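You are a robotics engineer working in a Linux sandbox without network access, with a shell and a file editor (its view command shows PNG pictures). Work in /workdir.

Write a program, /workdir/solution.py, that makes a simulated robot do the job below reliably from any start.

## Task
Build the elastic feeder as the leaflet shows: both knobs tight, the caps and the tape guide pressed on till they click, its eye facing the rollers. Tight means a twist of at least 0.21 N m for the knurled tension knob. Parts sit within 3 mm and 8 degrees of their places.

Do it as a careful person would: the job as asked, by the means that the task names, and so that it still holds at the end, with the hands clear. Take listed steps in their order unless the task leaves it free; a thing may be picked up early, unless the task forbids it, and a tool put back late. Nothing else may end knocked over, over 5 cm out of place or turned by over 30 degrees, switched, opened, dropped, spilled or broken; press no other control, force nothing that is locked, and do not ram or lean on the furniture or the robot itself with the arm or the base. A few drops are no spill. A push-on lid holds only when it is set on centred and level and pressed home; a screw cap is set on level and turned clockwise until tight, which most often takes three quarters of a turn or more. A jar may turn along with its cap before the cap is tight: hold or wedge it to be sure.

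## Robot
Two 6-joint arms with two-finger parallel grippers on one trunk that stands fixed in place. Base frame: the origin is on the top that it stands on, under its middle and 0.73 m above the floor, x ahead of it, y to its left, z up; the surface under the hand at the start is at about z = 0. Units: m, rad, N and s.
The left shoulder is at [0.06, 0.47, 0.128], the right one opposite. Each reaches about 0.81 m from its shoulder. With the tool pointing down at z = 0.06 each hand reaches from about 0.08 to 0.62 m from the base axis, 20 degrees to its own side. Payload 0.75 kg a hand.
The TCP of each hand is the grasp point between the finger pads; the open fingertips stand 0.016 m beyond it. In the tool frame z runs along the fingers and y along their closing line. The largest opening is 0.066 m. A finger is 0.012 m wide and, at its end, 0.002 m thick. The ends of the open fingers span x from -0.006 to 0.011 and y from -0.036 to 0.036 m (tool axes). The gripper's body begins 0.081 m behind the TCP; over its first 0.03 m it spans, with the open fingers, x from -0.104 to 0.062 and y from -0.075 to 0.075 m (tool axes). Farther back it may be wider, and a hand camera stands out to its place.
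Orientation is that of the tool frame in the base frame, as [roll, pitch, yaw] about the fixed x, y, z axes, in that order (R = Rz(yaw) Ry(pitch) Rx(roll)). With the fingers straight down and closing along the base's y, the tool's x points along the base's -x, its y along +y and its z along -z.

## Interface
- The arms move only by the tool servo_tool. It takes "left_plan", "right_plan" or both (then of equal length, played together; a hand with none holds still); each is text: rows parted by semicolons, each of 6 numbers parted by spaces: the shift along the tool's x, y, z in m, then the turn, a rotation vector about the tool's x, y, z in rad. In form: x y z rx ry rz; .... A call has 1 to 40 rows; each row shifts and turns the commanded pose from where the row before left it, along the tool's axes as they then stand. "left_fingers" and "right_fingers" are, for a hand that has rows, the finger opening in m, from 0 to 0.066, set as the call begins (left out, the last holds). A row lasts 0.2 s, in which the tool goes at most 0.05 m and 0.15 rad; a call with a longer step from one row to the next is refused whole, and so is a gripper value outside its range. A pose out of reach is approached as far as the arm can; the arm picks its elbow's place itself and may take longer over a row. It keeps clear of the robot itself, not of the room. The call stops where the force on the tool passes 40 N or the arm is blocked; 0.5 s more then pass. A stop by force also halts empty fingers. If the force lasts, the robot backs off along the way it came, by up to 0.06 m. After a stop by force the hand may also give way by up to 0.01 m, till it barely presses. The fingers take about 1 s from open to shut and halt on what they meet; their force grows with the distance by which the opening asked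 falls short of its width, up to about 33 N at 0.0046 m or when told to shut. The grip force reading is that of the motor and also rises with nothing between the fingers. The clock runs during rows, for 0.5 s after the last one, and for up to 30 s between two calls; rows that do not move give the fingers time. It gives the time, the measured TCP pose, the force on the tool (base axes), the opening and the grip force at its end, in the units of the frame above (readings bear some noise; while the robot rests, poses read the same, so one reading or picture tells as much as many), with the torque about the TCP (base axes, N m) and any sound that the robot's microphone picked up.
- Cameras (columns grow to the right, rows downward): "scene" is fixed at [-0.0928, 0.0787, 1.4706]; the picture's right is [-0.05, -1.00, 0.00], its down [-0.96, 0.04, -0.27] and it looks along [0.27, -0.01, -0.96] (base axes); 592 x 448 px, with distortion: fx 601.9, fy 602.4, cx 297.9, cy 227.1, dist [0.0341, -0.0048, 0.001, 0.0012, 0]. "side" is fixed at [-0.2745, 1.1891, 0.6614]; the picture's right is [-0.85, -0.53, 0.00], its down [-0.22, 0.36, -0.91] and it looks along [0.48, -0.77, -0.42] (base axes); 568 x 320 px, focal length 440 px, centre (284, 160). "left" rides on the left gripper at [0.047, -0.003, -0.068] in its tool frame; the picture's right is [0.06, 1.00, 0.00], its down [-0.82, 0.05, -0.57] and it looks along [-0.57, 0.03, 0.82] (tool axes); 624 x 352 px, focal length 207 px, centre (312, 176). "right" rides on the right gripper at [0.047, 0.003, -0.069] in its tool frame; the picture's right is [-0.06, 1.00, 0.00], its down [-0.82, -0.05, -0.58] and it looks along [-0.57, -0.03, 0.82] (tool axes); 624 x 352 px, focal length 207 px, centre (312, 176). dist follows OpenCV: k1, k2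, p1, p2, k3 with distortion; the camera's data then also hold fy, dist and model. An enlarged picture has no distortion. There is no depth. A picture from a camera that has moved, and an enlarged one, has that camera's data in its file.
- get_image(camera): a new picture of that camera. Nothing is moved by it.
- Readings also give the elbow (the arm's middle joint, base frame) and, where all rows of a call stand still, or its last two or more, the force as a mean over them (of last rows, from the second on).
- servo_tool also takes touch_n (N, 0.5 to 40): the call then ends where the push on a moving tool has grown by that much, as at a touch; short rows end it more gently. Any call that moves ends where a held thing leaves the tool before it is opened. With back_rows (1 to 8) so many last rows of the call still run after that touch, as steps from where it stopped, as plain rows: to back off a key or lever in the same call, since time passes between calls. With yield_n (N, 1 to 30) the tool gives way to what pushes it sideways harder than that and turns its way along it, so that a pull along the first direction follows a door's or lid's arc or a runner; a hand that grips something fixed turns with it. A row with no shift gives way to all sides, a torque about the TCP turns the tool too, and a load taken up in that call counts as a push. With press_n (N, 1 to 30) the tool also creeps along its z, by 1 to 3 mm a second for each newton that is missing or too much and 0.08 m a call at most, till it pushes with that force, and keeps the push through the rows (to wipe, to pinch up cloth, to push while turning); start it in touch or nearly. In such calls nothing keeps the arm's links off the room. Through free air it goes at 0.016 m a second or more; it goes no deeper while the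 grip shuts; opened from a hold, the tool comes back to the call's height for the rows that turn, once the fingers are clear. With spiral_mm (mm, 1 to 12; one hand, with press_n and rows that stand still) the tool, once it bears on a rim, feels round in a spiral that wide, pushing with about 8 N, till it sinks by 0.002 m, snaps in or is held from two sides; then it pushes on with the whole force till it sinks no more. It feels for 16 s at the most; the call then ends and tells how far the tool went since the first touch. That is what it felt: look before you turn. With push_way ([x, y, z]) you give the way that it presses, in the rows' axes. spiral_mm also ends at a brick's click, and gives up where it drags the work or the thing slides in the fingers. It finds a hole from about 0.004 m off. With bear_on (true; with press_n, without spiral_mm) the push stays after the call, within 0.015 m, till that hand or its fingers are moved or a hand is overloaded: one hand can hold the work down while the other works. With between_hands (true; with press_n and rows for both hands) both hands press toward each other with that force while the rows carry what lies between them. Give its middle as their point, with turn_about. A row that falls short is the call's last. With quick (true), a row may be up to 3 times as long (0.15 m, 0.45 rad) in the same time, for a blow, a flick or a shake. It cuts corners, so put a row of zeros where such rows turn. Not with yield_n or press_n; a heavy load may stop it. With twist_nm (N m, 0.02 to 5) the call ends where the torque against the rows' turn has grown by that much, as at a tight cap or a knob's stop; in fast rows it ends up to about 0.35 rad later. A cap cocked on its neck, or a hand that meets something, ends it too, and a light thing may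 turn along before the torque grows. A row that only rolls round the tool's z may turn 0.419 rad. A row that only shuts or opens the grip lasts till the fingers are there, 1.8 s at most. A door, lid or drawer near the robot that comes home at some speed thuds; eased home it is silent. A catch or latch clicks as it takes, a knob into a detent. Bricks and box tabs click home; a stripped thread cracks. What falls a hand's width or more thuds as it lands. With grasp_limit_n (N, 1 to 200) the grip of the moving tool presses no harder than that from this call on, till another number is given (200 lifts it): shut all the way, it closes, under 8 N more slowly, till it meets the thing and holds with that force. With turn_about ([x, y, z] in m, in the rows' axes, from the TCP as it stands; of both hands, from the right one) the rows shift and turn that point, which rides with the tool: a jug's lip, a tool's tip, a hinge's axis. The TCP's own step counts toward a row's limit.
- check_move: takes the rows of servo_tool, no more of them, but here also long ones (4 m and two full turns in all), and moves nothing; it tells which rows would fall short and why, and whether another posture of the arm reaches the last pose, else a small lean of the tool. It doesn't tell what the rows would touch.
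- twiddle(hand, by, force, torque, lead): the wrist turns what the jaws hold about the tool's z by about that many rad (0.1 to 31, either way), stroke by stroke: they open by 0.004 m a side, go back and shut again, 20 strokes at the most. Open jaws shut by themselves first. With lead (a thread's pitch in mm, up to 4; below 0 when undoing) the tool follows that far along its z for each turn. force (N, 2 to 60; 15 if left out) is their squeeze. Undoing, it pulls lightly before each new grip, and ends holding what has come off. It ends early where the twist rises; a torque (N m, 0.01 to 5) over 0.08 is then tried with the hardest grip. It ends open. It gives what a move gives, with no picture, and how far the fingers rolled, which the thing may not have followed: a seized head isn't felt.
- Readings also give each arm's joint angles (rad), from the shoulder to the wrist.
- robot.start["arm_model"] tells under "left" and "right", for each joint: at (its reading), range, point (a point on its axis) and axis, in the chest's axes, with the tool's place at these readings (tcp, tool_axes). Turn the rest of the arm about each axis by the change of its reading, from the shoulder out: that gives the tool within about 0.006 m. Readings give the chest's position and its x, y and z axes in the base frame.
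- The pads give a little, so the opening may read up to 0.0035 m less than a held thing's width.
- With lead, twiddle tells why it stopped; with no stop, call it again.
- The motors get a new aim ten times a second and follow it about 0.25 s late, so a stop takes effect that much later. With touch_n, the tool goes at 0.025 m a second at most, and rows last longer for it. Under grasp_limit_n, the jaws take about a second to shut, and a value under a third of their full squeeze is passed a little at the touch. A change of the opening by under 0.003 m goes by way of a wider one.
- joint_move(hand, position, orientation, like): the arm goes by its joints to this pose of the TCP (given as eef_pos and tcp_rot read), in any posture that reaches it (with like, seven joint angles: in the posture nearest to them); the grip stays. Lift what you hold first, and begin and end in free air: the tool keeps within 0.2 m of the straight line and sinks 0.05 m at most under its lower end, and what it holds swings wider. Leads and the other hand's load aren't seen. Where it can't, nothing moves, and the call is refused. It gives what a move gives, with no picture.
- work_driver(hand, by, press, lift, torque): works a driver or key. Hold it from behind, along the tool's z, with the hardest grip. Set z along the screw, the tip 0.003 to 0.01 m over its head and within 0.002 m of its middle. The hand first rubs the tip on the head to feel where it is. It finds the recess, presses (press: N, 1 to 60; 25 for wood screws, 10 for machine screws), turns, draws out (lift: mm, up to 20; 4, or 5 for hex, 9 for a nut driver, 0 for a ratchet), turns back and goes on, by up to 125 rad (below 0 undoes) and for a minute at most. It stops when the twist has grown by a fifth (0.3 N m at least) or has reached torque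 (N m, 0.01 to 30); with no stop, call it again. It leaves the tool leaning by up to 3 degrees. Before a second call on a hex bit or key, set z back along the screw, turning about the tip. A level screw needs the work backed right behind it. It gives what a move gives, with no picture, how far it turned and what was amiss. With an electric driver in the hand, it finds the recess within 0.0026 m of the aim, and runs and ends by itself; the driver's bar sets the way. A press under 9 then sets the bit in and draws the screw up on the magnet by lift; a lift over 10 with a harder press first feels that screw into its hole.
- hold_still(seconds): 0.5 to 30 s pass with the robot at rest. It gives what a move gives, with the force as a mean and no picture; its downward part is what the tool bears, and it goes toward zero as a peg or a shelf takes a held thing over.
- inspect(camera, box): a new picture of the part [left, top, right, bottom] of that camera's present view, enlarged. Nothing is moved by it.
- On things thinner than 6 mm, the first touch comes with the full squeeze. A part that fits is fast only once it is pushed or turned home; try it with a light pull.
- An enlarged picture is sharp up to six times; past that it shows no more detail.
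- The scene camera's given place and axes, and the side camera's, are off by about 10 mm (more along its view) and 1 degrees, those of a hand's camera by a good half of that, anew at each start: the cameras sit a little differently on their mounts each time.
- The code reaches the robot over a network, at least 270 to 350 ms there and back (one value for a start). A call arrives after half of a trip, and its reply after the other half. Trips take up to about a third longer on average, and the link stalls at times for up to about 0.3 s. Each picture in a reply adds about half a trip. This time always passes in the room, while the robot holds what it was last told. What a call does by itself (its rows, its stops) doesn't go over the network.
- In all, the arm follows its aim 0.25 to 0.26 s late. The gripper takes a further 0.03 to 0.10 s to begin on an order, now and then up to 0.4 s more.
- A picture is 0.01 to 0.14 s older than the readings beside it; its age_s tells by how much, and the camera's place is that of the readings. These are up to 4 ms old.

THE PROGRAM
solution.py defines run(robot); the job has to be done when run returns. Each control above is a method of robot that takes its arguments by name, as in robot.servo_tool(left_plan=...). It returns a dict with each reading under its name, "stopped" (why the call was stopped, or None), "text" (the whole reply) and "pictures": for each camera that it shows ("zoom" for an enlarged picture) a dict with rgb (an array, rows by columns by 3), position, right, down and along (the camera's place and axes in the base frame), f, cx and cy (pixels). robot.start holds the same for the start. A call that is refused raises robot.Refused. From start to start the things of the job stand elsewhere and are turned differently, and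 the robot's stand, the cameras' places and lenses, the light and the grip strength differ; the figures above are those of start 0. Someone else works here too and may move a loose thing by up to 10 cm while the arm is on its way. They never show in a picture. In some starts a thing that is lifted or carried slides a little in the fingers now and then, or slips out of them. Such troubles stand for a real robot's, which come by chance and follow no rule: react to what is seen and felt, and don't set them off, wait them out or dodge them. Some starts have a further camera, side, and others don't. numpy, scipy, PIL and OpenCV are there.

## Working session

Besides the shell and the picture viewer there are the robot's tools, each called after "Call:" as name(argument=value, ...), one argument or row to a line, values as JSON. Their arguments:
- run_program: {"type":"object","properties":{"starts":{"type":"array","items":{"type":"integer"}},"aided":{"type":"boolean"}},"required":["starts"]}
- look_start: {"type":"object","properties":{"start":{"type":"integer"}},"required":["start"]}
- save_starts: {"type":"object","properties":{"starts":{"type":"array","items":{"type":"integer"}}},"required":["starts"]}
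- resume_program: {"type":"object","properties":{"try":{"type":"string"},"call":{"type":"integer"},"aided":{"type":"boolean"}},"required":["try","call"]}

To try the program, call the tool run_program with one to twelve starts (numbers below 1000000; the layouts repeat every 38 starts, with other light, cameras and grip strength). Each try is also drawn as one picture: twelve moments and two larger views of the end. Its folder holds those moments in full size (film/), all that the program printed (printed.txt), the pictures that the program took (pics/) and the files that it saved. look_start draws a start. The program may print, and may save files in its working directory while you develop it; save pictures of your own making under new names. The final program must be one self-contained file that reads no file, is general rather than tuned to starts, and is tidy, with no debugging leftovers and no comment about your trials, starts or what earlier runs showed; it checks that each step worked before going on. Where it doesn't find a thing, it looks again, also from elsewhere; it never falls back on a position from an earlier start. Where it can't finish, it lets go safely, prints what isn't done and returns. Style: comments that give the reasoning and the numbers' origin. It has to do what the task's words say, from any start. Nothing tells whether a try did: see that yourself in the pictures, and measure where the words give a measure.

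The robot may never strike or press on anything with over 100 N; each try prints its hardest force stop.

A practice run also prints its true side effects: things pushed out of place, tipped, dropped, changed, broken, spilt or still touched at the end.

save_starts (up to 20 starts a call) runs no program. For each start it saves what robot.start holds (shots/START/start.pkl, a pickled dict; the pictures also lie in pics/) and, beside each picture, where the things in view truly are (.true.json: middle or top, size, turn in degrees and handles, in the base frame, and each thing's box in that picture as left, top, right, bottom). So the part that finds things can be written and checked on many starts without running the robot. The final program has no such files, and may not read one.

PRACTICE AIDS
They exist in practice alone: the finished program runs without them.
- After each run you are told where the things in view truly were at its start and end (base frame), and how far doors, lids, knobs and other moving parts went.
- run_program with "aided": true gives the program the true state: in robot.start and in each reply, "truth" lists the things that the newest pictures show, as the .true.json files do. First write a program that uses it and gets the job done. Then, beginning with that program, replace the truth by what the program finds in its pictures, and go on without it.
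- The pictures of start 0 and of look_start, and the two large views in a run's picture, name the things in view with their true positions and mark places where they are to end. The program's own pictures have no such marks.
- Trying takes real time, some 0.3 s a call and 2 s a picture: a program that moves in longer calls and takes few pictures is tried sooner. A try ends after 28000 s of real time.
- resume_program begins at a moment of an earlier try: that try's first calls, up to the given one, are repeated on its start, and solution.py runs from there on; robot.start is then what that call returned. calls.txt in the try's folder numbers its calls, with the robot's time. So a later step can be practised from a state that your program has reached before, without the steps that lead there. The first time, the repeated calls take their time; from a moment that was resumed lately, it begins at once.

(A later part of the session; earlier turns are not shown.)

```bash
cd /workdir; cat src/f_table.py src/g_plan.py
```

```text
# ---------------------------------------------------------------- the job, as the leaflet gives it

# The base's pins in its own frame, x toward the rollers: (x, y, radius, top) in mm, measured in close pictures.
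PINS = {name: np.array(size) * MM for name, size in {
    "front pin": (64, -42, 3, 60.5), "middle pin": (64, 0, 3, 52.5), "back pin": (64, 42, 3, 60.5), "end pin": (120, 0, 3, 26),
    "outer spindle": (-98, 12, 4, 104.5), "inner spindle": (-18, 12, 4, 104.5)}.items()}


class Step:
    """One part onto one pin. height: where its foot ends, in mm; the stack under it adds up to that."""

    def __init__(self, kind, pin, height, winding=None):
        self.kind, self.pin, self.winding = kind, pin, winding
        self.seat = frame((*PINS[pin][:2], height * MM))
        # Where the part first meets a pin: the bridge goes over the two taller ones first.
        self.entry = PINS["front pin" if kind == "bridge" else pin][3]

    def __str__(self):
        return "the %s on the %s" % (" ".join(filter(None, [self.winding, self.kind])), self.pin)


STEPS = [Step("small roller", "front pin", 13), Step("large roller", "middle pin", 13), Step("small roller", "back pin", 13),
         Step("bridge", "middle pin", 43), Step("cap", "front pin", 52), Step("cap", "back pin", 52), Step("guide", "end pin", 13),
         Step("pad", "outer spindle", 13), Step("pad", "inner spindle", 13),
         Step("plate", "outer spindle", 21), Step("plate", "inner spindle", 21),
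         Step("spool", "outer spindle", 30, "black"), Step("spool", "inner spindle", 30, "white"),
         Step("collar", "outer spindle", 82), Step("collar", "inner spindle", 82),
         Step("knob", "outer spindle", 94), Step("knob", "inner spindle", 94)]


class Part:
    def __init__(self, kind, pose, score):
        self.kind, self.shape, self.pose, self.score = kind, SHAPES[kind], pose, score
        self.seat = None  # its frame on the base, once it is fitted
        self.shades = []

    @property
    def position(self):
        return self.pose[:3, 3]

    @property
    def winding(self):
        if not self.shades:
            return None
        return "black" if np.median(self.shades) < -0.9 else "white"

    def overlaps(self, other):
        for a, b in ((self, other), (other, self)):
            x, y, _ = apply(inverse(a.pose), b.position)
            if a.shape.covers(x, y, b.shape.radius - 4 * MM):
                return True
        return False

    def seen(self, picture, pose):
        """Takes over a sighting (pose in the camera). Parts stand upright; only two have a direction."""
        if self.kind == "guide":
            pose = turn_to_eye(picture, pose, 90 * DEG)
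        if self.kind == "spool":
            shade = winding_shade(picture, pose)
            self.shades += [] if shade is None else [shade]
        pose, yaw = picture.pose @ pose, heading(self.pose[:, 0])
        if self.kind in ("bridge", "guide"):
            # Half a turn changes nothing about them.
            yaw += wrap(2 * (heading(pose[:, 0]) - yaw)) / 2
        self.pose = frame((*pose[:2, 3], self.position[2]), about_z(yaw))


# ---------------------------------------------------------------- what stands in the way

class Relief:
    """The height of everything on the table, each thing widened by a margin."""
    CORNER, CELL = np.array([-0.3, -1.0]), 2 * MM

    def __init__(self, margin):
        self.margin, self.heights = margin, np.zeros((650, 1000), np.float32)

    def add_post(self, at, radius, top):
        middle = (np.asarray(at[:2]) - self.CORNER) / self.CELL
        radius = (radius + self.margin) / self.CELL
        low, high = np.maximum(middle - radius, 0).astype(int), np.maximum(middle + radius + 2, 0).astype(int)
        window = self.heights[low[0]:high[0], low[1]:high[1]]
        i, j = np.indices(window.shape)
        np.maximum(window, top * (np.hypot(i + low[0] - middle[0], j + low[1] - middle[1]) <= radius), out=window)

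    def add_block(self, pose, half, top):
        corners = apply(pose, np.array([[1, 1, 0], [1, -1, 0], [-1, -1, 0], [-1, 1, 0]]) * [*(half + self.margin), 0])
        layer = np.zeros_like(self.heights)
        cv2.fillConvexPoly(layer, np.round((corners[:, :2] - self.CORNER) / self.CELL)[:, ::-1].astype(np.int32), float(top))
        np.maximum(self.heights, layer, out=self.heights)

    def add_part(self, part, pose):
        if part.kind == "bridge":
            self.add_block(pose, part.shape.half, pose[2, 3] + part.shape.top)
        else:
            # The guide's eye is wider than its body.
            self.add_post(pose[:3, 3], 13 * MM if part.kind == "guide" else part.shape.radius, pose[2, 3] + part.shape.top)

    def cells(self, points):
        return tuple(np.clip(np.round((points[:, :2] - self.CORNER) / self.CELL).astype(int), 0, np.array(self.heights.shape) - 1).T)

    def headroom(self, points):
        """How far the lowest of these points is above what lies under it."""
        return (points[:, 2] - self.heights[self.cells(points)]).min()

    def hides(self, point, eye):
        return self.headroom(point + unit(eye - point) * np.arange(0, min(0.6, np.linalg.norm(eye - point)), self.CELL)[:, None]) < 0


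def lattice(xs, ys, z):
    return np.array([(x, y, z) for x in xs for y in ys], float) * MM


# The gripper's underside in the tool frame: the body, the camera's housing, the bracket opposite, the wrist.
BODY = np.vstack([lattice(np.linspace(-36, 36, 10), np.linspace(-75, 75, 19), -80),
                  lattice(np.linspace(38, 66, 5), np.linspace(-13, 13, 4), -61),
                  lattice(np.linspace(-106, -40, 9), np.linspace(-26, 26, 7), -85),
                  lattice(np.linspace(-115, 45, 9), np.linspace(-45, 45, 5), -150),
                  lattice(np.linspace(-50, 50, 5), np.linspace(-50, 50, 5), -220)])
# A finger's outer side: (z, from x, to x, thickness) in mm; it grows from the tip toward the body.
FINGER = [(16, -3, 8, 3), (8, -6, 11, 6), (0, -8, 13, 10), (-10, -11, 16, 14), (-20, -14, 19, 18), (-40, -22, 25, 26), (-60, -25, 25, 26)]


def hand_points(*openings):
    fingers = [lattice(np.linspace(x0, x1, 5), [sign * (opening / MM / 2 + y) for sign in (-1, 1) for y in (1, thick)], z)
               for z, x0, x1, thick in FINGER for opening in openings]
    return np.vstack([BODY] + fingers)


# The score from which a sighting counts. The guide's wire and the spools' wood-like card lower theirs.
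SURE = {kind: {"guide": 0.5, "spool": 0.66}.get(kind, 0.76) for kind in SHAPES}
# The crispness from which a close look counts.
CRISP = 0.2


class Table:
    """What is known of the things on the table."""

    def __init__(self, calibration):
        self.calibration, self.leaflet = calibration, None
        self.loose, self.fitted = [], []
        self.refuted = []  # sightings that a close look didn't bear out

    def wanted(self, kind):
        return sum(step.kind == kind for step in STEPS) - sum(part.kind == kind for part in self.fitted)

    def missing(self):
        return [kind for kind in SHAPES if sum(part.kind == kind for part in self.loose) < self.wanted(kind)]

    def level(self, position):
        """The height of what a part here stands on."""
        return BASE_TOP if (abs(apply(inverse(self.calibration.base), position)[:2]) < BASE_HALF).all() else 0.0

    def relief(self, margin, without=()):
        relief, base = Relief(margin), self.calibration.base
        relief.add_block(base, BASE_HALF, BASE_TOP)
        for x, y, radius, top in PINS.values():
            relief.add_post(apply(base, [x, y, 0]), radius, top)
        for part in self.loose + self.fitted:
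            if part not in without:
                relief.add_part(part, part.pose if part.seat is None else base @ part.seat)
        # The robot's own pole and feet.
        relief.add_post((0.03, 0), 0.06, 0.04)
        relief.add_post((0.03, 0), 0.03, 1.0)
        for shoulder in SHOULDER.values():
            relief.add_post(shoulder, 0.105, 0.02)
            relief.add_post(shoulder, 0.07, 0.2)
        if self.leaflet is not None:
            # A stair over the sloping card, and the prop behind it.
            back, half, high = LEAFLET
            for share in np.arange(0, 1, 1 / 12):
                front = share * back
                relief.add_block(self.leaflet @ frame((0.15 + front / 2, 0, 0)), np.array([0.15 - front / 2, half + 5 * MM]), high * (share + 1 / 12))
        return relief

    def absorb(self, picture, area=AREA, lenience=0.0):
        """Brings the list of loose parts up to date with what this picture shows of the area."""
        screen, eye = self.relief(1 * MM, self.loose), picture.pose[:3, 3]
        sightings = find_parts(picture, [kind for kind in SHAPES if self.wanted(kind)], self.level, area)
        taken = []
        for score, kind, pose in sorted(sightings, key=lambda sighting: -sighting[0]):
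            new = Part(kind, pose, score)
            if score < SURE[kind] - lenience or screen.hides(apply(pose, UP * new.shape.height), eye) \
                    or any(new.overlaps(part) for part in taken) \
                    or any(part.kind == kind and new.overlaps(part) and score < part.score + 0.08 - 2 * lenience for part in self.refuted):
                continue
            # A far view can be off by more than a small part's size.
            rivals = [part for part in self.loose if new.overlaps(part)
                      or part.kind == kind and part not in taken and np.linalg.norm(part.position - new.position) < 0.03]
            if any(part.kind != kind and part.score - SURE[part.kind] > score - SURE[kind] + 0.05 for part in rivals):
                continue
            part = next((part for part in rivals if part.kind == kind), None)
            if part is None:
                part = Part(kind, frame((0, 0, self.level(new.position))), score)
                #D dbg('new', kind, new.position[:2].round(3), round(score, 2), [p.kind for p in rivals])
            part.seen(picture, inverse(picture.pose) @ pose)
            part.score = max(part.score, score)
            self.loose = [other for other in self.loose if other not in rivals] + [part]
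            taken.append(part)
        # A part is gone where bare wood shows all over its place.
        for part in [part for part in self.loose if part not in taken and part.kind != "spool"]:
            at = picture.project(apply(part.pose, grid(part.shape.radius + 6 * MM, 2 * MM, [part.shape.height])))[None]
            if picture.shows(at).all() and picture.sample(at, picture.likeness("wood")).mean() > 0.95:
                #D dbg('gone', part.kind, part.position[:2].round(3))
                self.loose.remove(part)


# ---------------------------------------------------------------- choosing the arm and the grip

# How far above a part's foot the fingertips stay, in mm: deep grips hold best and press in line.
TIP_HEIGHT = {"small roller": 7, "large roller": 7, "spool": 22, "guide": 5, "cap": 3, "knob": 3,
              "collar": 2.5, "bridge": 2, "pad": 2, "plate": 2}
# Leaning the fingers outward lengthens the reach by 0.2 m per rad.
TILTS = np.array([0.0, 0.12, 0.24, 0.36, 0.48])
# The gap between each open finger and a part: wide to take it, narrow among the pins.
WIDE_GAP, NARROW_GAP = 8 * MM, 4 * MM


def grip_on(part, yaw, tilt):
    """The tool's pose in the frame of a part that it holds."""
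    tool = pointing_down((0, 0, 0), yaw, tilt)
    tips = TIP_HEIGHT[part.kind] * MM
    held = min(part.shape.height - tips, 0.024)
    # The middle of the pads' touch lies on the part's axis. The fingers are centred 2 mm off the tool's z,
    # but a knob belongs on that z, round which the wrist rolls.
    tool[:2, 3] = -apply(tool, [0 if part.kind == "knob" else 2 * MM, 0, 0.016 - held / 2])[:2]
    tool[2, 3] = tips - apply(tool, [6 * MM, 0, 0.016])[2]
    return tool


def rise_over(part):
    """How far the hand rises from its grip until the fingertips are level with the part's top."""
    return part.shape.top - TIP_HEIGHT[part.kind] * MM


def opening_for(part, gap):
    return min(0.066, 2 * (part.shape.radius + gap))


def turns_allowed(part):
    """Yaws of a grip in the part's frame: the bridge is held across, the guide's eye must lie between the fingers."""
    if part.kind == "bridge":
        return np.array([-90, 90]) * DEG
    if part.kind == "guide":
        return np.array([-110, -100, -90, -80, -70, 70, 80, 90, 100, 110]) * DEG
    return np.arange(-180, 180, 10) * DEG


def reliefs_for(table, part):
    """The table without this part, with ever wider margins."""
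    return [table.relief(margin, [part]) for margin in (1.5 * MM, 4 * MM, 8 * MM, 14 * MM)]


class Site:
    """A place where a part is taken or put, with the room round it. The hand comes down to it by rise."""

    def __init__(self, reliefs, part, pose, rise, gap):
        self.reliefs, self.part, self.pose, self.rise, self.gap = reliefs, part, pose, rise, gap
        self.points = hand_points(opening_for(part, 0), opening_for(part, gap))
        self.known = {}

    def cost(self, arm, grip):
        """How awkward this grip is here, from 0 to about 8; infinite where it can't be had."""
        tool = self.pose @ grip
        q = np.array([arm.readings_at(tool), arm.readings_at(shifted(tool, UP * self.rise))])
        spare = min((q - JOINT_LOW).min(), (JOINT_HIGH - q).min())
        if spare < 0.02:
            return np.inf
        points = apply(tool, self.points)
        room = sum(relief.headroom(points) > 0 for relief in self.reliefs)
        return (np.inf, 6, 2, 0.5, 0)[room] + 8 * max(0, 0.25 - spare) + 0.1 * abs(q[0, 5])

    def costs(self, arm):
        """The costs of all grips, by tilt and yaw."""
        if arm not in self.known:
            self.known[arm] = np.array([[self.cost(arm, grip_on(self.part, yaw, tilt)) for yaw in turns_allowed(self.part)]
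                                        for tilt in TILTS])
        return self.known[arm]


class Carry:
    """The best way for one hand to take a part from source to target; its cost is infinite if there is none."""

    def __init__(self, arms, source, target):
        self.source, self.target, self.part = source, target, source.part
        yaws = turns_allowed(self.part)
        total = np.array([source.costs(arm)[:, :, None] + target.costs(arm)[:, None] + 4 * TILTS[:, None, None] for arm in arms])
        if self.part.kind in ("bridge", "guide"):
            # These fit only one way round, or half a turn from it.
            total[..., abs(np.sin(yaws[:, None] - yaws)) > 0.01] = np.inf
        best = hand, tilt, first, last = np.unravel_index(np.argmin(total), total.shape)
        self.cost, self.arm = total[best], arms[hand]
        self.grip, self.spin = grip_on(self.part, yaws[first], TILTS[tilt]), yaws[last] - yaws[first]


def free_sites(reliefs, part, near, count):
    """Free places on the table for this part, at least 4 cm apart and as close as can be to all the points near."""
    relief = reliefs[0]
    room = cv2.distanceTransform((relief.heights == 0).astype(np.uint8), cv2.DIST_L2, 5) * relief.CELL
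    places = places_in(np.array([[0.1, -0.5], [0.56, 0.5]]), 0.01)
    spare = room[relief.cells(places)] - part.shape.radius
    # Room for the fingers is worth a longer reach.
    rank = np.max([np.linalg.norm(places[:, :2] - point[:2], axis=1) for point in near], 0) - 2 * np.minimum(spare, 0.04)
    chosen, sites = [], []
    for i in np.argsort(rank):
        if len(chosen) < count and spare[i] > 0.012 and all(np.linalg.norm(places[i] - other) > 0.04 for other in chosen):
            poses = [on_table(*places[i, :2], yaw) for yaw in (np.arange(0, 180, 30) * DEG if part.kind in ("bridge", "guide") else [0])]
            poses = [pose for pose in poses if reliefs[2].headroom(apply(pose, part.shape.foot)) >= 0]
            chosen += [places[i]] if poses else []
            sites += [Site(reliefs, part, pose, rise_over(part) + 0.03, WIDE_GAP) for pose in poses]
    return sites


def plan_step(table, arms, part, step):
    """The next carry that brings this part to its seat, and the cost of all that are needed.

    Where no hand can do it well alone, the part is first put down where the other hand can take it.
    """
    reliefs = reliefs_for(table, part)
    target = Site(reliefs, part, table.calibration.base @ step.seat, step.entry - step.seat[2, 3] + 0.02, NARROW_GAP)
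    plans = []
    for gap, surcharge in ((WIDE_GAP, 0), (NARROW_GAP, 4)):
        source = Site(reliefs, part, part.pose, rise_over(part) + 0.03, gap)
        direct = Carry(arms, source, target)
        plans.append((direct.cost + surcharge, direct))
        for spot in free_sites(reliefs, part, SHOULDER.values(), 10) if direct.cost > 4 else []:
            first = Carry(arms, source, spot)
            plans.append((first.cost + Carry(arms, spot, target).cost + 4 + surcharge, first))
        if min(cost for cost, _ in plans) < 10:
            break
    cost, carry = min(plans, key=lambda plan: plan[0])
    return cost, carry, carry.target is target


def plan_strokes(table, arms, knob, pose):
    """The arm, its tilt and its yaws, clockwise, for the longest strokes on a knob at this pose; None if there are none."""
    site, yaws = Site(reliefs_for(table, knob), knob, pose, rise_over(knob) + 0.02, WIDE_GAP), turns_allowed(knob)
    plans = []
    for arm in arms:
        for tilt, costs in zip(TILTS, site.costs(arm)):
            for first in range(len(yaws)):
                order = (first - np.arange(len(yaws))) % len(yaws)
                length = np.argmin(costs[order] < 5)
                if length > 3:
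                    merit = length - 10 * (tilt > 0) - 20 * tilt - 2 * costs[order[:length]].mean()
                    plans.append((merit, arm, tilt, yaws[first] - 10 * DEG * np.arange(length)))
    return max(plans, key=lambda plan: plan[0])[1:] if plans else None


# ---------------------------------------------------------------- the way there

def yaw_of(tool):
    return heading(tool[:3, 1]) - np.pi / 2


def route(arm, goal, points, roomy, tight):
    """Tool poses from where the arm is to goal: round its shoulder, and as high as things on the way need.

    Beside things too tall to pass over, the relief with the tight margin counts in place of the roomy one.
    """
    start, pivot = arm.aimed_pose, SHOULDER[arm.side]
    ends = []
    for T in (start, goal):
        angle, waist = heading(T[:3, 3] - pivot), heading(T[:3, 3] - T[:3, 2] * HAND - pivot)
        ends.append([np.hypot(*(T[:2, 3] - pivot[:2])), angle, T[2, 3], wrap(yaw_of(T) - waist) + wrap(waist - angle)])
    ends = np.array(ends)
    lean = [about_z(-yaw_of(T)) @ T[:3, :3] for T in (start, goal)]
    change = ends[1] - ends[0]
    count = int(max(np.hypot(change[0], change[1] * ends[:, 0].max()) / 0.025, abs(change[1] + change[3]) / 0.1,
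                    abs(change[3]) / 0.1)) + 2
    apart = np.maximum(0, abs(np.subtract.outer(np.arange(count), np.arange(count))) - 1)
    ways = []
    for inward in (0, 0.04, 0.08, 0.14, 0.22):
        poses, lift = [], []
        for share in np.linspace(0, 1, count):
            r, angle, z, yaw = ends[0] + change * share
            r -= inward * min(1, 1.5 * np.sin(np.pi * share))
            turn = about_z(angle + yaw) @ lean[0] @ turn_by(turn_of(lean[0].T @ lean[1]) * share)
            poses.append(frame((pivot[0] + r * np.cos(angle), pivot[1] + r * np.sin(angle), z), turn))
            below = apply(poses[-1], points)
            # Any loose part may have been moved, so the way also clears the tallest of them everywhere.
            needs = [max(0, 0.015 - min(relief.headroom(below), below[:, 2].min() - SHAPES["spool"].top)) for relief in (roomy, tight)]
            lift.append(needs[int(needs[0] > needs[1] + 0.12)])
        # Rise one step early and sink one late, and no steeper than 1 in 1.
        lift = (np.array(lift) - 0.025 * apart).max(1)
        poses = [shifted(T, UP * min(up, 0.3)) for T, up in zip(poses, lift)]
        ways.append((lift.max() + 0.3 * inward + 0.05 * sum(not arm.reaches(T) for T in poses), poses))
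    return min(ways, key=lambda way: way[0])[1] + [goal]
```

```bash
cd /workdir; sed -n 1,260p src/h_work.py
```

```text
# ---------------------------------------------------------------- doing the job

class Setback(Exception):
    """Something went wrong that a fresh attempt can mend."""


class Unfinished(Exception):
    """The job can't go on."""


def resting(arm, aside=False):
    """Where an idle hand waits: out of the other's way, or (aside) out of the scene camera's view as well."""
    sign = np.sign(SHOULDER[arm.side][1])
    return pointing_down((0.12, 0.76 * sign, 0.3), 1.36 * sign) if aside else pointing_down((0.33, 0.5 * sign, 0.3), 0)


def view_of(arm, point, back, height, yaw=0.0, tilt=0.0):
    """A tool pose whose camera looks at point from the shoulder's side, drawn in until the arm reaches it."""
    way = heading(point - SHOULDER[arm.side])
    for back in back + np.arange(0, 0.4, 0.02):
        pose = pointing_down((*(point - about_z(way)[:, 0] * back)[:2], height), way + yaw, tilt)
        if arm.reaches(pose):
            return pose
    return None


class Job:
    # Views of the base (back, height, yaw, tilt) that differ enough to tell the joints' offsets apart.
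    VIEWS = [(0.1, 0.24, 0, 0), (0.1, 0.2, 1.3, 0), (0.1, 0.2, -1.3, 0), (0.02, 0.17, 0, 0.45), (0.2, 0.2, 0, 0.3)]

    def __init__(self, robot):
        self.calibration = Calibration()
        self.arms = [Arm(robot, side, self.calibration) for side in SHOULDER]
        self.overview, self.table = Overview(robot), Table(self.calibration)
        self.base_lost = False
        self.hint = None  # where a part that has gone missing was last known to be
        self.done = []

    # ------------------------------------------------------------ moving

    def check(self, arm):
        if arm.load and arm.width < 2 * arm.load.shape.radius - 8 * MM:
            raise Setback("the %s slipped out" % arm.load.kind)
        if arm.reply["stopped"]:
            raise Setback("the %s arm was stopped: %s" % (arm.side, arm.reply["stopped"]))

    def travel(self, arm, goal, fingers=None):
        """Takes a hand over everything on the table to goal, after the other has made room."""
        other = self.arms[arm is self.arms[0]]
        for mover, pose in ((other, resting(other)), (arm, goal)):
            if mover is other and abs(other.pose[1, 3]) > 0.45 and other.pose[2, 3] > 0.25:
                continue
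            points = hand_points(mover.width, fingers or mover.width)
            if mover.load:
                points = np.vstack([points, apply(inverse(mover.grip), mover.load.shape.foot)])
            way = route(mover, pose, points, *(self.table.relief(margin, [mover.load]) for margin in (15 * MM, 2 * MM)))
            mover.trim = np.zeros(6)
            mover.go(*way, fingers=fingers if mover is arm else None, rest=1)
            self.check(mover)

    def clear_view(self):
        for arm in self.arms:
            if np.linalg.norm((arm.pose - resting(arm, aside=True))[:3, 3]) > 0.08:
                self.travel(arm, resting(arm, aside=True))
        return self.overview.look()

    def sweep(self, near=None):
        """Pictures from the hands, with the area that each shows well; first those closest to near."""
        spots = [(arm, SHOULDER[arm.side] + about_z(angle * np.sign(SHOULDER[arm.side][1]))[:, 0] * reach)
                 for arm in self.arms for angle, reach in ((0.3, 0.34), (0.2, 0.56), (-0.3, 0.56), (-0.5, 0.3), (-0.75, 0.56), (-1.2, 0.45))]
        if near is not None:
            spots.sort(key=lambda spot: np.linalg.norm((spot[1] - near)[:2]))
        for arm, spot in spots:
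            yield self.look_down(arm, spot), around(spot, 0.2)

    def look_down(self, arm, spot):
        pose = view_of(arm, spot, 0.1, 0.22)
        self.travel(arm, resting(arm) if pose is None else pose, fingers=0.066)
        return arm.look()

    def nearest_arm(self, position):
        return min(self.arms, key=lambda arm: np.linalg.norm(position - SHOULDER[arm.side]))

    # ------------------------------------------------------------ getting to know the table

    def base_in(self, picture):
        """The base's pose in this picture's camera, the right way round, or None."""
        place = find_base(picture)
        spread = np.diag([0.02, 0.02, 0.03, 0.02, 0.02, 0.05]) ** 2
        fit = place is not None and fit_base(picture, inverse(picture.pose) @ on_table(*place), spread, 30)
        verdict = lettering(picture, fit[0]) if fit else 0
        #D dbg('base_in', place, verdict)
        if abs(verdict) < 0.08:
            return None
        return fit[0] if verdict > 0 else fit[0] @ frame(turn=about_z(np.pi))

    def locate_base(self):
        """Finds the base anew: in the scene picture, else with the hands."""
        for picture, _ in chain([(self.clear_view(), AREA)], self.sweep(np.array([0.25, 0, 0]))):
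            pose = self.base_in(picture)
            if pose is not None:
                pose = picture.pose @ pose
                return self.calibration.place_base([*pose[:2, 3], heading(pose[:, 0])], 0.02)
        raise Unfinished("the feeder base isn't to be found")

    def calibrate(self, arm):
        """Looks at the base from several sides until the arm's errors are known; returns the pictures."""
        for _ in range(3):
            pictures = []
            for view in self.VIEWS:
                pose = view_of(arm, self.calibration.base[:3, 3], *view)
                if pose is not None:
                    self.travel(arm, pose, fingers=0.066)
                    picture = arm.look()
                    if self.calibration.see_base(arm.side, arm.q, picture, 60 if len(pictures) < 3 else 14) is not None:
                        pictures.append((picture, arm.q))
            if len(pictures) >= len(self.VIEWS) - 1:
                for picture, q in pictures:
                    picture.pose = self.calibration.camera(arm.side, q)
                return [picture for picture, _ in pictures]
            self.locate_base()
        raise Unfinished("the %s hand can't make out the base" % arm.side)

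    def prepare(self):
        for arm in self.arms:
            arm.jump(resting(arm))
        self.locate_base()
        pictures = [picture for arm in self.arms for picture in self.calibrate(arm)]
        whole = self.clear_view()
        pose = self.base_in(whole)
        if pose is not None:
            correction = self.calibration.base @ inverse(pose) @ inverse(whole.pose)
            # A camera is a few centimetres and degrees off at most; more would mean that the base has moved.
            if np.linalg.norm((whole.pose @ pose - self.calibration.base)[:3, 3]) < 0.06 and np.linalg.norm(turn_of(correction)) < 6 * DEG:
                self.overview.correction, whole.pose = correction, correction @ whole.pose
        self.table.leaflet = find_leaflet(pictures + [whole])
        #D dbg('leaflet', None if self.table.leaflet is None else self.table.leaflet[:2, 3])
        for picture in self.overview.tiles(whole, places_in(AREA, 0.02)):
            self.table.absorb(picture)
        # Every part is also something to keep clear of, so all are sought before any is touched.
        for picture in pictures:
            if self.table.missing():
                self.table.absorb(picture, around(self.calibration.base[:3, 3], 0.25))
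        if self.table.missing():
            for picture, area in self.sweep():
                self.table.absorb(picture, area)
                if not self.table.missing():
                    break
        #D dbg('missing', self.table.missing())

    def search(self, found, near):
        """Looks again until found(): from above the place near, then everywhere, each time less strictly."""
        def looks():
            if near is not None:
                yield self.look_down(self.nearest_arm(near), near), around(near, 0.18)
            whole = self.clear_view()
            for area in ([] if near is None else [around(near, 0.12)]) + [AREA]:
                for picture in self.overview.tiles(whole, places_in(area, 0.02)):
                    yield picture, AREA
            yield from self.sweep(near)

        for lenience in (0, 0.1, 0.2):
            for picture, area in looks():
                self.table.absorb(picture, area, lenience)
                if found():
                    return True
        return False

    # ------------------------------------------------------------ close looks

    def measure(self, arm, part, slack):
        """Brings a loose part's place up to date from an enlarged picture; a part that isn't there is struck off."""
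        picture = arm.zoom_on(part.shape, part.pose, slack + 4 * MM)
        turns = span(slack / 0.1, 1 * DEG) if part.kind == "bridge" else 0
        guesses = stepped(inverse(picture.pose) @ part.pose, steps_of(span(slack, MM), span(slack, MM), 0, 0, 0, turns))
        pose, score = fit_shape(picture, part.shape, guesses, [0.7 * MM, 0.7 * MM, 0.4 * MM, 0.002, 0.002, 0.01 * np.any(turns)])
        #D before = part.pose; note_fit('table', part, picture, pose, score, 0)
        if score < CRISP:
            self.table.loose.remove(part)
            self.table.refuted.append(part)
            raise Setback("the %s isn't where it was seen" % part.kind)
        part.seen(picture, pose)
        #D dbg('measure', part.kind, ((part.pose - before)[:2, 3] / MM).round(1), 'yaw', round(heading(part.pose[:, 0]) / DEG), 'z', round((picture.pose @ pose)[2, 3] / MM, 1), round(score, 2))

    def see_load(self, arm):
        """Measures how the held part sits in the fingers, where it may have slid or tipped; False if it can't."""
        part, best = arm.load, CRISP
        grip, pads = arm.grip, frame((0, 0, 8 * MM))
        for reach, lean in ((2 * MM, 3 * DEG), (9 * MM, 24 * DEG)):
            picture = arm.zoom_on(part.shape, arm.pose @ inverse(grip), reach + 3 * MM)
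            tool = inverse(picture.pose) @ arm.pose
            # It can only move along the pads and turn about the line between them.
            steps = steps_of(span(reach, MM), span(MM, MM), span(reach, MM), 0, span(lean, 3 * DEG), 0)
            pose, score = fit_shape(picture, part.shape, stepped(tool @ pads, steps) @ inverse(grip @ pads),
                                    [0.7 * MM] * 3 + [0.02, 0.02, 0.015 * (part.kind == "bridge")])
            #D note_fit('hand', part, picture, pose, score, 0); d = six_of(grip @ inverse(tool) @ pose); dbg('load', part.kind, ((inverse(tool) @ pose)[:3, 3] / MM).round(1), 'moved', (d[:3] / MM).round(1), (d[3:] / DEG).round(1), round(score, 2))
            if score > best:
                arm.grip = inverse(turn_to_eye(picture, pose, 20 * DEG) if part.kind == "guide" else pose) @ tool
                best = score + 0.03
            if score > 2 * CRISP:
                break
        return best > CRISP

    def see_base(self, arm):
        """The base's pose as this hand sees it now; what is left of the arm's errors is then the same for both."""
        picture = arm.look()
        self.calibration.loosen_base(0.3 * MM)
        pose = self.calibration.see_base(arm.side, arm.q, picture, 14)
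        if pose is None:
            self.base_lost = True
            raise Setback("the base isn't where it was")
        return self.calibration.camera(arm.side, arm.q) @ pose

    def height_on_pin(self, arm, part, step, base, low, high):
        """How high a part is on its pin, sought between low and high, or None if it isn't on it."""
        seat = base @ frame((*step.seat[:2, 3], (low + high) / 2))
        picture = arm.zoom_on(part.shape, seat, (high - low) / 3 + 4 * MM)
        # The pin holds it to within half a millimetre sideways.
        steps = steps_of(span(0.6 * MM, 0.6 * MM), span(0.6 * MM, 0.6 * MM), span((high - low) / 2, 0.7 * MM), 0, 0, 0)
        pose, score = fit_shape(picture, part.shape, stepped(inverse(picture.pose) @ seat, steps),
                                [0.4 * MM, 0.4 * MM, 0.7 * MM, 0.005, 0.005, 0.005 * (part.kind == "bridge")])
        found = inverse(base) @ picture.pose @ pose
        #D note_fit('pin', part, picture, pose, score, 0, inverse(picture.pose) @ base @ step.seat); dbg('on pin', part.kind, ((found - step.seat)[:3, 3] / MM).round(1), round(score, 2))
        return found[2, 3] if score > CRISP else None

    # ------------------------------------------------------------ taking and putting down

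    def shut_on(self, arm, part):
        arm.set_fingers(0)
        # The pads give, and a waist is narrower than the rim.
        return -5 * MM < arm.width - 2 * part.shape.radius < 2 * MM

    def pick(self, carry, winding):
        arm, part = carry.arm, carry.part
        planned, opening = part.pose, opening_for(part, carry.source.gap)
        self.travel(arm, shifted(part.pose @ carry.grip, UP * max(rise_over(part) + 0.03, 0.065)), fingers=opening)
        self.table.absorb(arm.look(), around(part.position, 0.1))
        if part not in self.table.loose:
            raise Setback("the %s has gone" % part.kind)
        self.measure(arm, part, 10 * MM)
        if winding and part.winding != winding:
            raise Setback("this spool isn't the %s one" % winding)
        site = Site(reliefs_for(self.table, part), part, part.pose, carry.source.rise, carry.source.gap)
        if site.cost(arm, carry.grip) > carry.source.cost(arm, carry.grip) + 2.5 or abs(six_of(inverse(planned) @ part.pose)[5]) > 0.3:
            raise Setback("things lie otherwise than planned")
        arm.settle(shifted(part.pose @ carry.grip, UP * (rise_over(part) + 6 * MM)), 1 * MM, 1)
        self.measure(arm, part, 4 * MM)
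        arm.settle(part.pose @ carry.grip, 1.2 * MM, 1)
        self.check(arm)
        if not self.shut_on(arm, part):
            raise Setback("the fingers missed the %s" % part.kind)
        # From here on the part's frame is turned so that it ends square with its target's.
        arm.load, arm.grip = part, frame(turn=about_z(carry.spin)) @ inverse(part.pose) @ arm.pose
        self.see_load(arm)

    def release(self, arm, gap):
        part, arm.load = arm.load, None
        arm.set_fingers(opening_for(part, gap))
```

```bash
cd /workdir; sed -n 260,500p src/h_work.py; cat dev/rec.py; cat dev/lg.sh
```

```text
        arm.set_fingers(opening_for(part, gap))
        return part

    def withdraw(self, arm, by):
        arm.go(shifted(arm.aimed_pose, UP * by), step=0.015)

    def put_down(self, arm, site):
        part = arm.load
        self.travel(arm, shifted(site.pose @ arm.grip, UP * 0.07))
        self.table.absorb(arm.look(), around(site.pose[:3, 3], 0.08))
        self.see_load(arm)
        if self.table.relief(3 * MM, [part]).headroom(apply(site.pose, part.shape.foot)) < 0:
            raise Setback("the place to put the %s down is taken" % part.kind)
        arm.settle(shifted(site.pose @ arm.grip, UP * 0.012), 2 * MM, 1)
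        arm.go(shifted(site.pose @ arm.grip, -UP * 2 * MM), step=0.004, rest=2)
        self.check(arm)
        pose = arm.pose @ inverse(arm.grip)
        part.pose = on_table(*pose[:2, 3], heading(pose[:, 0]) if part.kind in ("bridge", "guide") else 0)
        self.release(arm, WIDE_GAP)
        self.table.loose.append(part)
        self.withdraw(arm, rise_over(part) + 0.02)

    # ------------------------------------------------------------ fitting a part

    @staticmethod
    def tool_for(arm, step, base, height):
        return base @ frame((*step.seat[:2, 3], height)) @ arm.grip

    def offset(self, arm, step):
        """Looks at the held part and the base: the base's pose, the part's worst miss sideways, and its height."""
        if not self.see_load(arm):
            raise Setback("the %s can't be made out in the hand" % step.kind)
        base = self.see_base(arm)
        pose, bores = inverse(base) @ arm.pose @ inverse(arm.grip), arm.load.shape.bores * [1, 1, 0]
        miss = np.linalg.norm((apply(pose, bores) - apply(step.seat, bores))[:, :2], axis=1).max()
        #D dbg('offset', ((pose - step.seat)[:2, 3] / MM).round(2), 'miss %.2f' % (miss / MM), 'over entry %.1f' % ((pose[2, 3] - step.entry) / MM), (turn_of(pose) / DEG).round(1))
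        return base, miss, pose[2, 3]

    def thread(self, arm, step):
        """Lines the held part up over its pin and lowers it onto the tip; returns the base's pose."""
        self.travel(arm, self.tool_for(arm, step, self.calibration.base, step.entry + 0.018))
        for _ in range(3):
            for _ in range(5):
                base, miss, height = self.offset(arm, step)
                seated = self.tool_for(arm, step, base, step.seat[2, 3])
                room = self.table.relief(0, [arm.load]).headroom(apply(seated, hand_points(arm.width)))
                if not arm.reaches(seated) or room < -2 * MM:
                    raise Setback("the %s sits too badly in the fingers" % step.kind)
                # A bore is 0.5 mm wider in radius than its pin, and the bevels lead in as much again.
                if not arm.settle(self.tool_for(arm, step, base, step.entry + 4 * MM), 0.6 * MM, 2):
                    break
                self.check(arm)
            arm.go(self.tool_for(arm, step, base, step.entry - 8 * MM), step=0.003, rest=2)
            self.check(arm)
            base, miss, height = self.offset(arm, step)
            # A knob sinks 3 mm, to the start of its thread.
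            if miss < 1.5 * MM and height < step.entry - (1.6 if step.kind == "knob" else 3.5) * MM:
                return base
            arm.go(self.tool_for(arm, step, base, step.entry + 0.012), step=0.005, rest=1)
            self.check(arm)
        raise Setback("the %s won't go onto the pin" % step.kind)

    def press(self, arm, step, base):
        """Takes the held part down its pin. The soft arm pushes with 1 to 2 N for each mm that it aims too low."""
        bottom = step.seat[2, 3]
        if step.kind in ("cap", "guide"):
            for depth in np.arange(2, 19, 2) * MM:
                if "snap" not in arm.heard and not arm.reply["stopped"]:
                    arm.go(self.tool_for(arm, step, base, bottom - depth), step=0.002, rest=2)
        elif step.kind != "knob":
            arm.go(self.tool_for(arm, step, base, bottom - 3 * MM), step=0.006, rest=2)
        height = (inverse(base) @ arm.pose @ inverse(arm.grip))[2, 3]
        #D dbg('pressed', step.kind, 'height %.1f' % ((height - bottom) / MM), arm.heard)
        # Easing off keeps the hand from lurching down as it opens.
        if arm.aimed_pose[2, 3] < arm.pose[2, 3] - 3 * MM:
            arm.ease(self.tool_for(arm, step, base, height))
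        return height

    def seat(self, arm, step):
        """Puts the held part on its pin and sees that it is home; returns it."""
        arm.heard = ""
        base = self.thread(arm, step)
        # A knob is home, for now, at the start of its thread.
        bottom = step.entry - 3.2 * MM if step.kind == "knob" else step.seat[2, 3]
        for attempt in range(3):
            felt = self.press(arm, step, base)
            part = self.release(arm, NARROW_GAP)
            base = self.see_base(arm)
            # With the pin through it the part can't have gone elsewhere, even if the picture shows it poorly.
            height = self.height_on_pin(arm, part, step, base, bottom - 3 * MM, max(felt, bottom) + 8 * MM) or felt
            if height < bottom + 2.5 * MM and ("snap" in arm.heard or step.kind not in ("cap", "guide")):
                self.withdraw(arm, max(step.entry - bottom, part.shape.top) + 0.01)
                return part
            tool = inverse(base) @ arm.pose
            arm.grip = grip_on(part, yaw_of(tool), np.arccos(-tool[2, 2]))
            arm.settle(self.tool_for(arm, step, base, height), 1 * MM, 1)
            if not self.shut_on(arm, part):
                break
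            arm.load = part
        arm.load = None
        raise Unfinished("%s won't go home" % step)

    def tighten(self, knob, step):
        """Screws a knob down, stroke by stroke, until it takes a twist well over the 0.21 N m asked."""
        # The reading includes about 0.05 N m of friction; the fingers slip at about 0.55 N m.
        tight, pitch = 0.36, 1.25 * MM
        height, turned, felt = step.entry - 3.2 * MM, 0.0, False
        plan = plan_strokes(self.table, self.arms, knob, self.calibration.base @ frame((*step.seat[:2, 3], height)))
        if plan is None:
            raise Unfinished("no hand can turn %s" % step)
        arm, tilt, yaws = plan

        def tool(base, yaw, rise=0.0):
            centre = apply(base, (*step.seat[:2, 3], max(height - pitch * turned / (2 * np.pi), step.seat[2, 3]) + rise))
            return frame(centre, self.calibration.base[:3, :3]) @ grip_on(knob, yaw, tilt)

        self.travel(arm, tool(self.calibration.base, yaws[0], rise_over(knob) + 0.012), fingers=opening_for(knob, WIDE_GAP))
        # The thread is 39 rad long.
        while turned < 60:
            base = self.see_base(arm)
            arm.settle(tool(base, yaws[0]), 0.8 * MM, 2)
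            self.check(arm)
            if not self.shut_on(arm, knob):
                raise Setback("the fingers missed the knob")
            yaw = yaws[0]
            arm.go(tool(base, yaw, -1.5 * MM), rest=1)
            while yaw > yaws[-1] + 0.02 and not (felt and arm.twist > tight):
                # The twist grows by 0.75 N m per rad, so once it is felt the steps are small.
                ahead = [max(yaw - 0.08, yaws[-1])] if felt else yaws[yaws < yaw - 0.02]
                reply = arm.follow([arm.readings_at(tool(base, a, -1.5 * MM)) for a in ahead], rest=1, twist_nm=0.5 if felt else 0.15)
                yaw = ahead[-1] + wrap(yaw_of(inverse(self.calibration.base) @ arm.aimed_pose) - ahead[-1])
                if reply["stopped"]:
                    yaw = yaws[0] - (yaws[0] - yaw + 0.2) % (2 * np.pi) + 0.2
                felt = arm.twist > 0.12 or bool(reply["stopped"])
                #D dbg('stroke', round(turned + yaws[0] - yaw, 2), 'twist %.3f' % arm.twist, 'lag %.3f' % ((arm.aim - arm.q)[5] * 14.9), reply['stopped'] or '')
            done, turned = felt and arm.twist > tight, turned + yaws[0] - yaw
            arm.set_fingers(opening_for(knob, WIDE_GAP))
            if done:
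                seen = self.height_on_pin(arm, knob, step, self.see_base(arm), step.seat[2, 3] - 4 * MM, step.entry)
                self.withdraw(arm, rise_over(knob) + 0.02)
                if seen is None or seen > step.seat[2, 3] + 3 * MM:
                    raise Unfinished("%s is tight before it is down" % step)
                return
            arm.follow([arm.readings_at(tool(base, a)) for a in yaws[yaws > yaw][::2][::-1]], rest=1)
        raise Unfinished("%s doesn't get tight" % step)

    # ------------------------------------------------------------ one step, with fresh attempts

    def candidates(self, step):
        return [part for part in self.table.loose if part.kind == step.kind and part.winding in (step.winding, None)]

    def recover(self):
        """Frees both hands: what is still held is put down, what was dropped is forgotten, to be sought again."""
        for arm in self.arms:
            part = arm.load
            if part and arm.width > 2 * part.shape.radius - 8 * MM:
                self.travel(arm, shifted(arm.aimed_pose, UP * 0.02))
                reliefs = reliefs_for(self.table, part)
                options = [(site.cost(arm, frame(turn=about_z(yaw)) @ arm.grip), yaw, site)
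                           for site in free_sites(reliefs, part, [part.position, SHOULDER[arm.side]], 10)
                           for yaw in ([0, np.pi] if part.kind in ("bridge", "guide") else np.arange(0, 360, 20) * DEG)]
                _, yaw, site = min(options, key=lambda option: option[0])
                arm.grip = frame(turn=about_z(yaw)) @ arm.grip
                self.put_down(arm, site)
            elif part:
                arm.load, self.hint = None, arm.pose[:3, 3] * [1, 1, 0]
            elif arm.width < 0.06 and arm.pose[2, 3] < 0.14:
                arm.set_fingers(max(arm.width + 0.008, 0.03))
        if self.base_lost:
            self.locate_base()
            self.calibrate(self.nearest_arm(self.calibration.base[:3, 3]))
            self.base_lost = False

    def attempt(self, step):
        """One carry toward this step; returns the part once it is fitted."""
        if not self.search_for(step):
            raise Unfinished("the %s isn't to be found" % step.kind)
        cost, carry, direct = min((plan_step(self.table, self.arms, part, step) for part in self.candidates(step)),
                                  key=lambda plan: plan[0] - 10 * plan[1].part.score)
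        arm, part = carry.arm, carry.part
        self.hint = part.position
        #D dbg('==', step, arm.side, 'cost %.1f' % cost, 'direct' if direct else 'via %s' % carry.target.pose[:2, 3], part.position[:2].round(3), 'tilt %.2f' % np.arccos(-carry.grip[2, 2]))
        if not np.isfinite(cost):
            self.table.absorb(self.look_down(self.nearest_arm(part.position), part.position), around(part.position, 0.15))
            raise Setback("no hand can take the %s" % part.kind)
        self.pick(carry, step.winding)
        self.table.loose.remove(part)
        if direct:
            return self.seat(arm, step)
        return self.put_down(arm, carry.target)

    def search_for(self, step):
        return self.candidates(step) or self.search(lambda: self.candidates(step), self.hint)

    def insist(self, action, *arguments):
        """Repeats an action, with the hands freed after each setback, until it returns something."""
        troubled, reason = False, "it is put down and taken up again without end"
        for _ in range(12):
            try:
                if troubled:
                    self.recover()
                troubled, result = False, action(*arguments)
                if result is not None:
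                    return result
            except Setback as setback:
                #D dbg('SETBACK', setback)
                troubled, reason = True, setback
        raise Unfinished(reason)

    def do(self, step):
        self.hint = None
        part = self.insist(self.attempt, step)
        part.seat = step.seat
        self.table.fitted.append(part)
        if step.kind == "knob":
            self.insist(lambda: self.tighten(part, step) or True)
        self.done.append(step)
        #D note_step(self, step)

    def stand_clear(self):
        """Puts down whatever is held and takes both hands away."""
        self.base_lost = False
        self.insist(self.clear_view if not any(arm.load for arm in self.arms) else lambda: self.recover() or self.clear_view())


def run(robot):
    job = Job(robot)
    #D KEEP['job'] = job
    try:
        job.insist(lambda: job.prepare() or True)
        for step in STEPS:
            job.do(step)
        print("The feeder is built.")
    except (Unfinished, robot.Refused) as reason:
        undone = [str(step) for step in STEPS if step not in job.done]
        #D undone = undone[:1]; dbg('UNFINISHED', reason)
        print("Stopped because %s. Not done: %s." % (reason, "; ".join(undone)))
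    try:
        job.stand_clear()
    except (Unfinished, robot.Refused) as reason:
        print("The hands aren't clear: %s." % reason)


# ---- DEV recorder
import pickle, sys, time, traceback, ctypes
cv2.setNumThreads(1)
try: _l=ctypes.CDLL("libc.so.6"); _l.mallopt(-3,1<<25); _l.mallopt(-1,1<<28)
except Exception: pass
np.set_printoptions(precision=4,suppress=True,linewidth=200,legacy='1.25')
CALLS=[]; OUT=open('dbg.txt','w'); KEEP={'pics':{},'fits':[],'steps':[],'moves':[]}
def dbg(*a): print('[%d]'%len(CALLS),*a,file=OUT,flush=True)
def note_picture(p,arm):
    p.n=len(CALLS); KEEP['pics'][p.n]=(p.pose,arm and arm.side,arm and arm.q,arm and arm.pose,np.median(arm.woods,0) if arm and arm.woods else None)
def note_fit(tag,part,p,pose,score,share,ref=None): KEEP['fits'].append((tag,part.kind,p.n,pose,score,share,ref))
def note_move(arm,r,rows,o):
    s=arm.side; KEEP['moves'].append((len(CALLS),s,arm.aim.copy(),arm.q.copy(),arm.trim.copy(),arm.direction.copy()))
    dbg('  .',s[0],len(rows),(arm.pose[:3,3]*1e3).round(),'err',((arm.pose-arm.aimed_pose)[:3,3]*1e3).round(1),'F',np.round(r.get(s+'_mean force',r[s+'_force'])),'w %.1f'%(arm.width*1e3),r['stopped'] or '',r.get('heard') or '')
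def note_step(job,step):
    c=job.calibration; KEEP['steps'].append((len(CALLS),str(step),c.x.copy(),c.covariance.copy(),dict(c.given_mount),[(p.kind,p.pose,p.score,list(p.shades)) for p in job.table.loose],job.table.leaflet,job.overview.correction,[(a.command,a.aim,a.direction,a.trim,np.median(a.woods,0)) for a in job.arms]))
    dbg('DONE',step)
def strip(r): return {a:(b if a!='pictures' else {c:{x:y for x,y in p.items() if x!='rgb'} for c,p in b.items()}) for a,b in r.items()}
class Rec:
    def __init__(s,robot): s._r=robot; s.start=robot.start; s.Refused=robot.Refused
    def __getattr__(s,n):
        f=getattr(s._r,n)
        def g(**k):
            try: r=f(**k)
            except s._r.Refused as e:
                CALLS.append((n,k,str(e))); dbg('REFUSED',n,e); raise
            CALLS.append((n,k,strip(r))); return r
        return g
_run=run
def run(robot):
    t0=time.time()
    try: _run(Rec(robot))
    except Exception: dbg(traceback.format_exc()); print(traceback.format_exc()[-400:])
    finally:
        job=KEEP.pop('job',None)
        if job: c=job.calibration; KEEP['cal']=(c.x,c.covariance,c.given_mount)
        pickle.dump(dict(start=strip(robot.start),calls=CALLS,keep=KEEP),open('log.pkl','wb')); dbg('real',round(time.time()-t0),'cpu',round(time.process_time()))
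#!/bin/bash
# lg.sh run from to [nomoves]
awk -F'[][]' -v a=$2 -v b=$3 '$2>=a && $2<=b' /workdir/runs/$1/dbg.txt | { [ -n "$4" ] && grep -vE "$4" || cat; } | cut -c1-135 | sed -E 's/ +/ /g; s/\[ /[/g; s/ \]/]/g'
```

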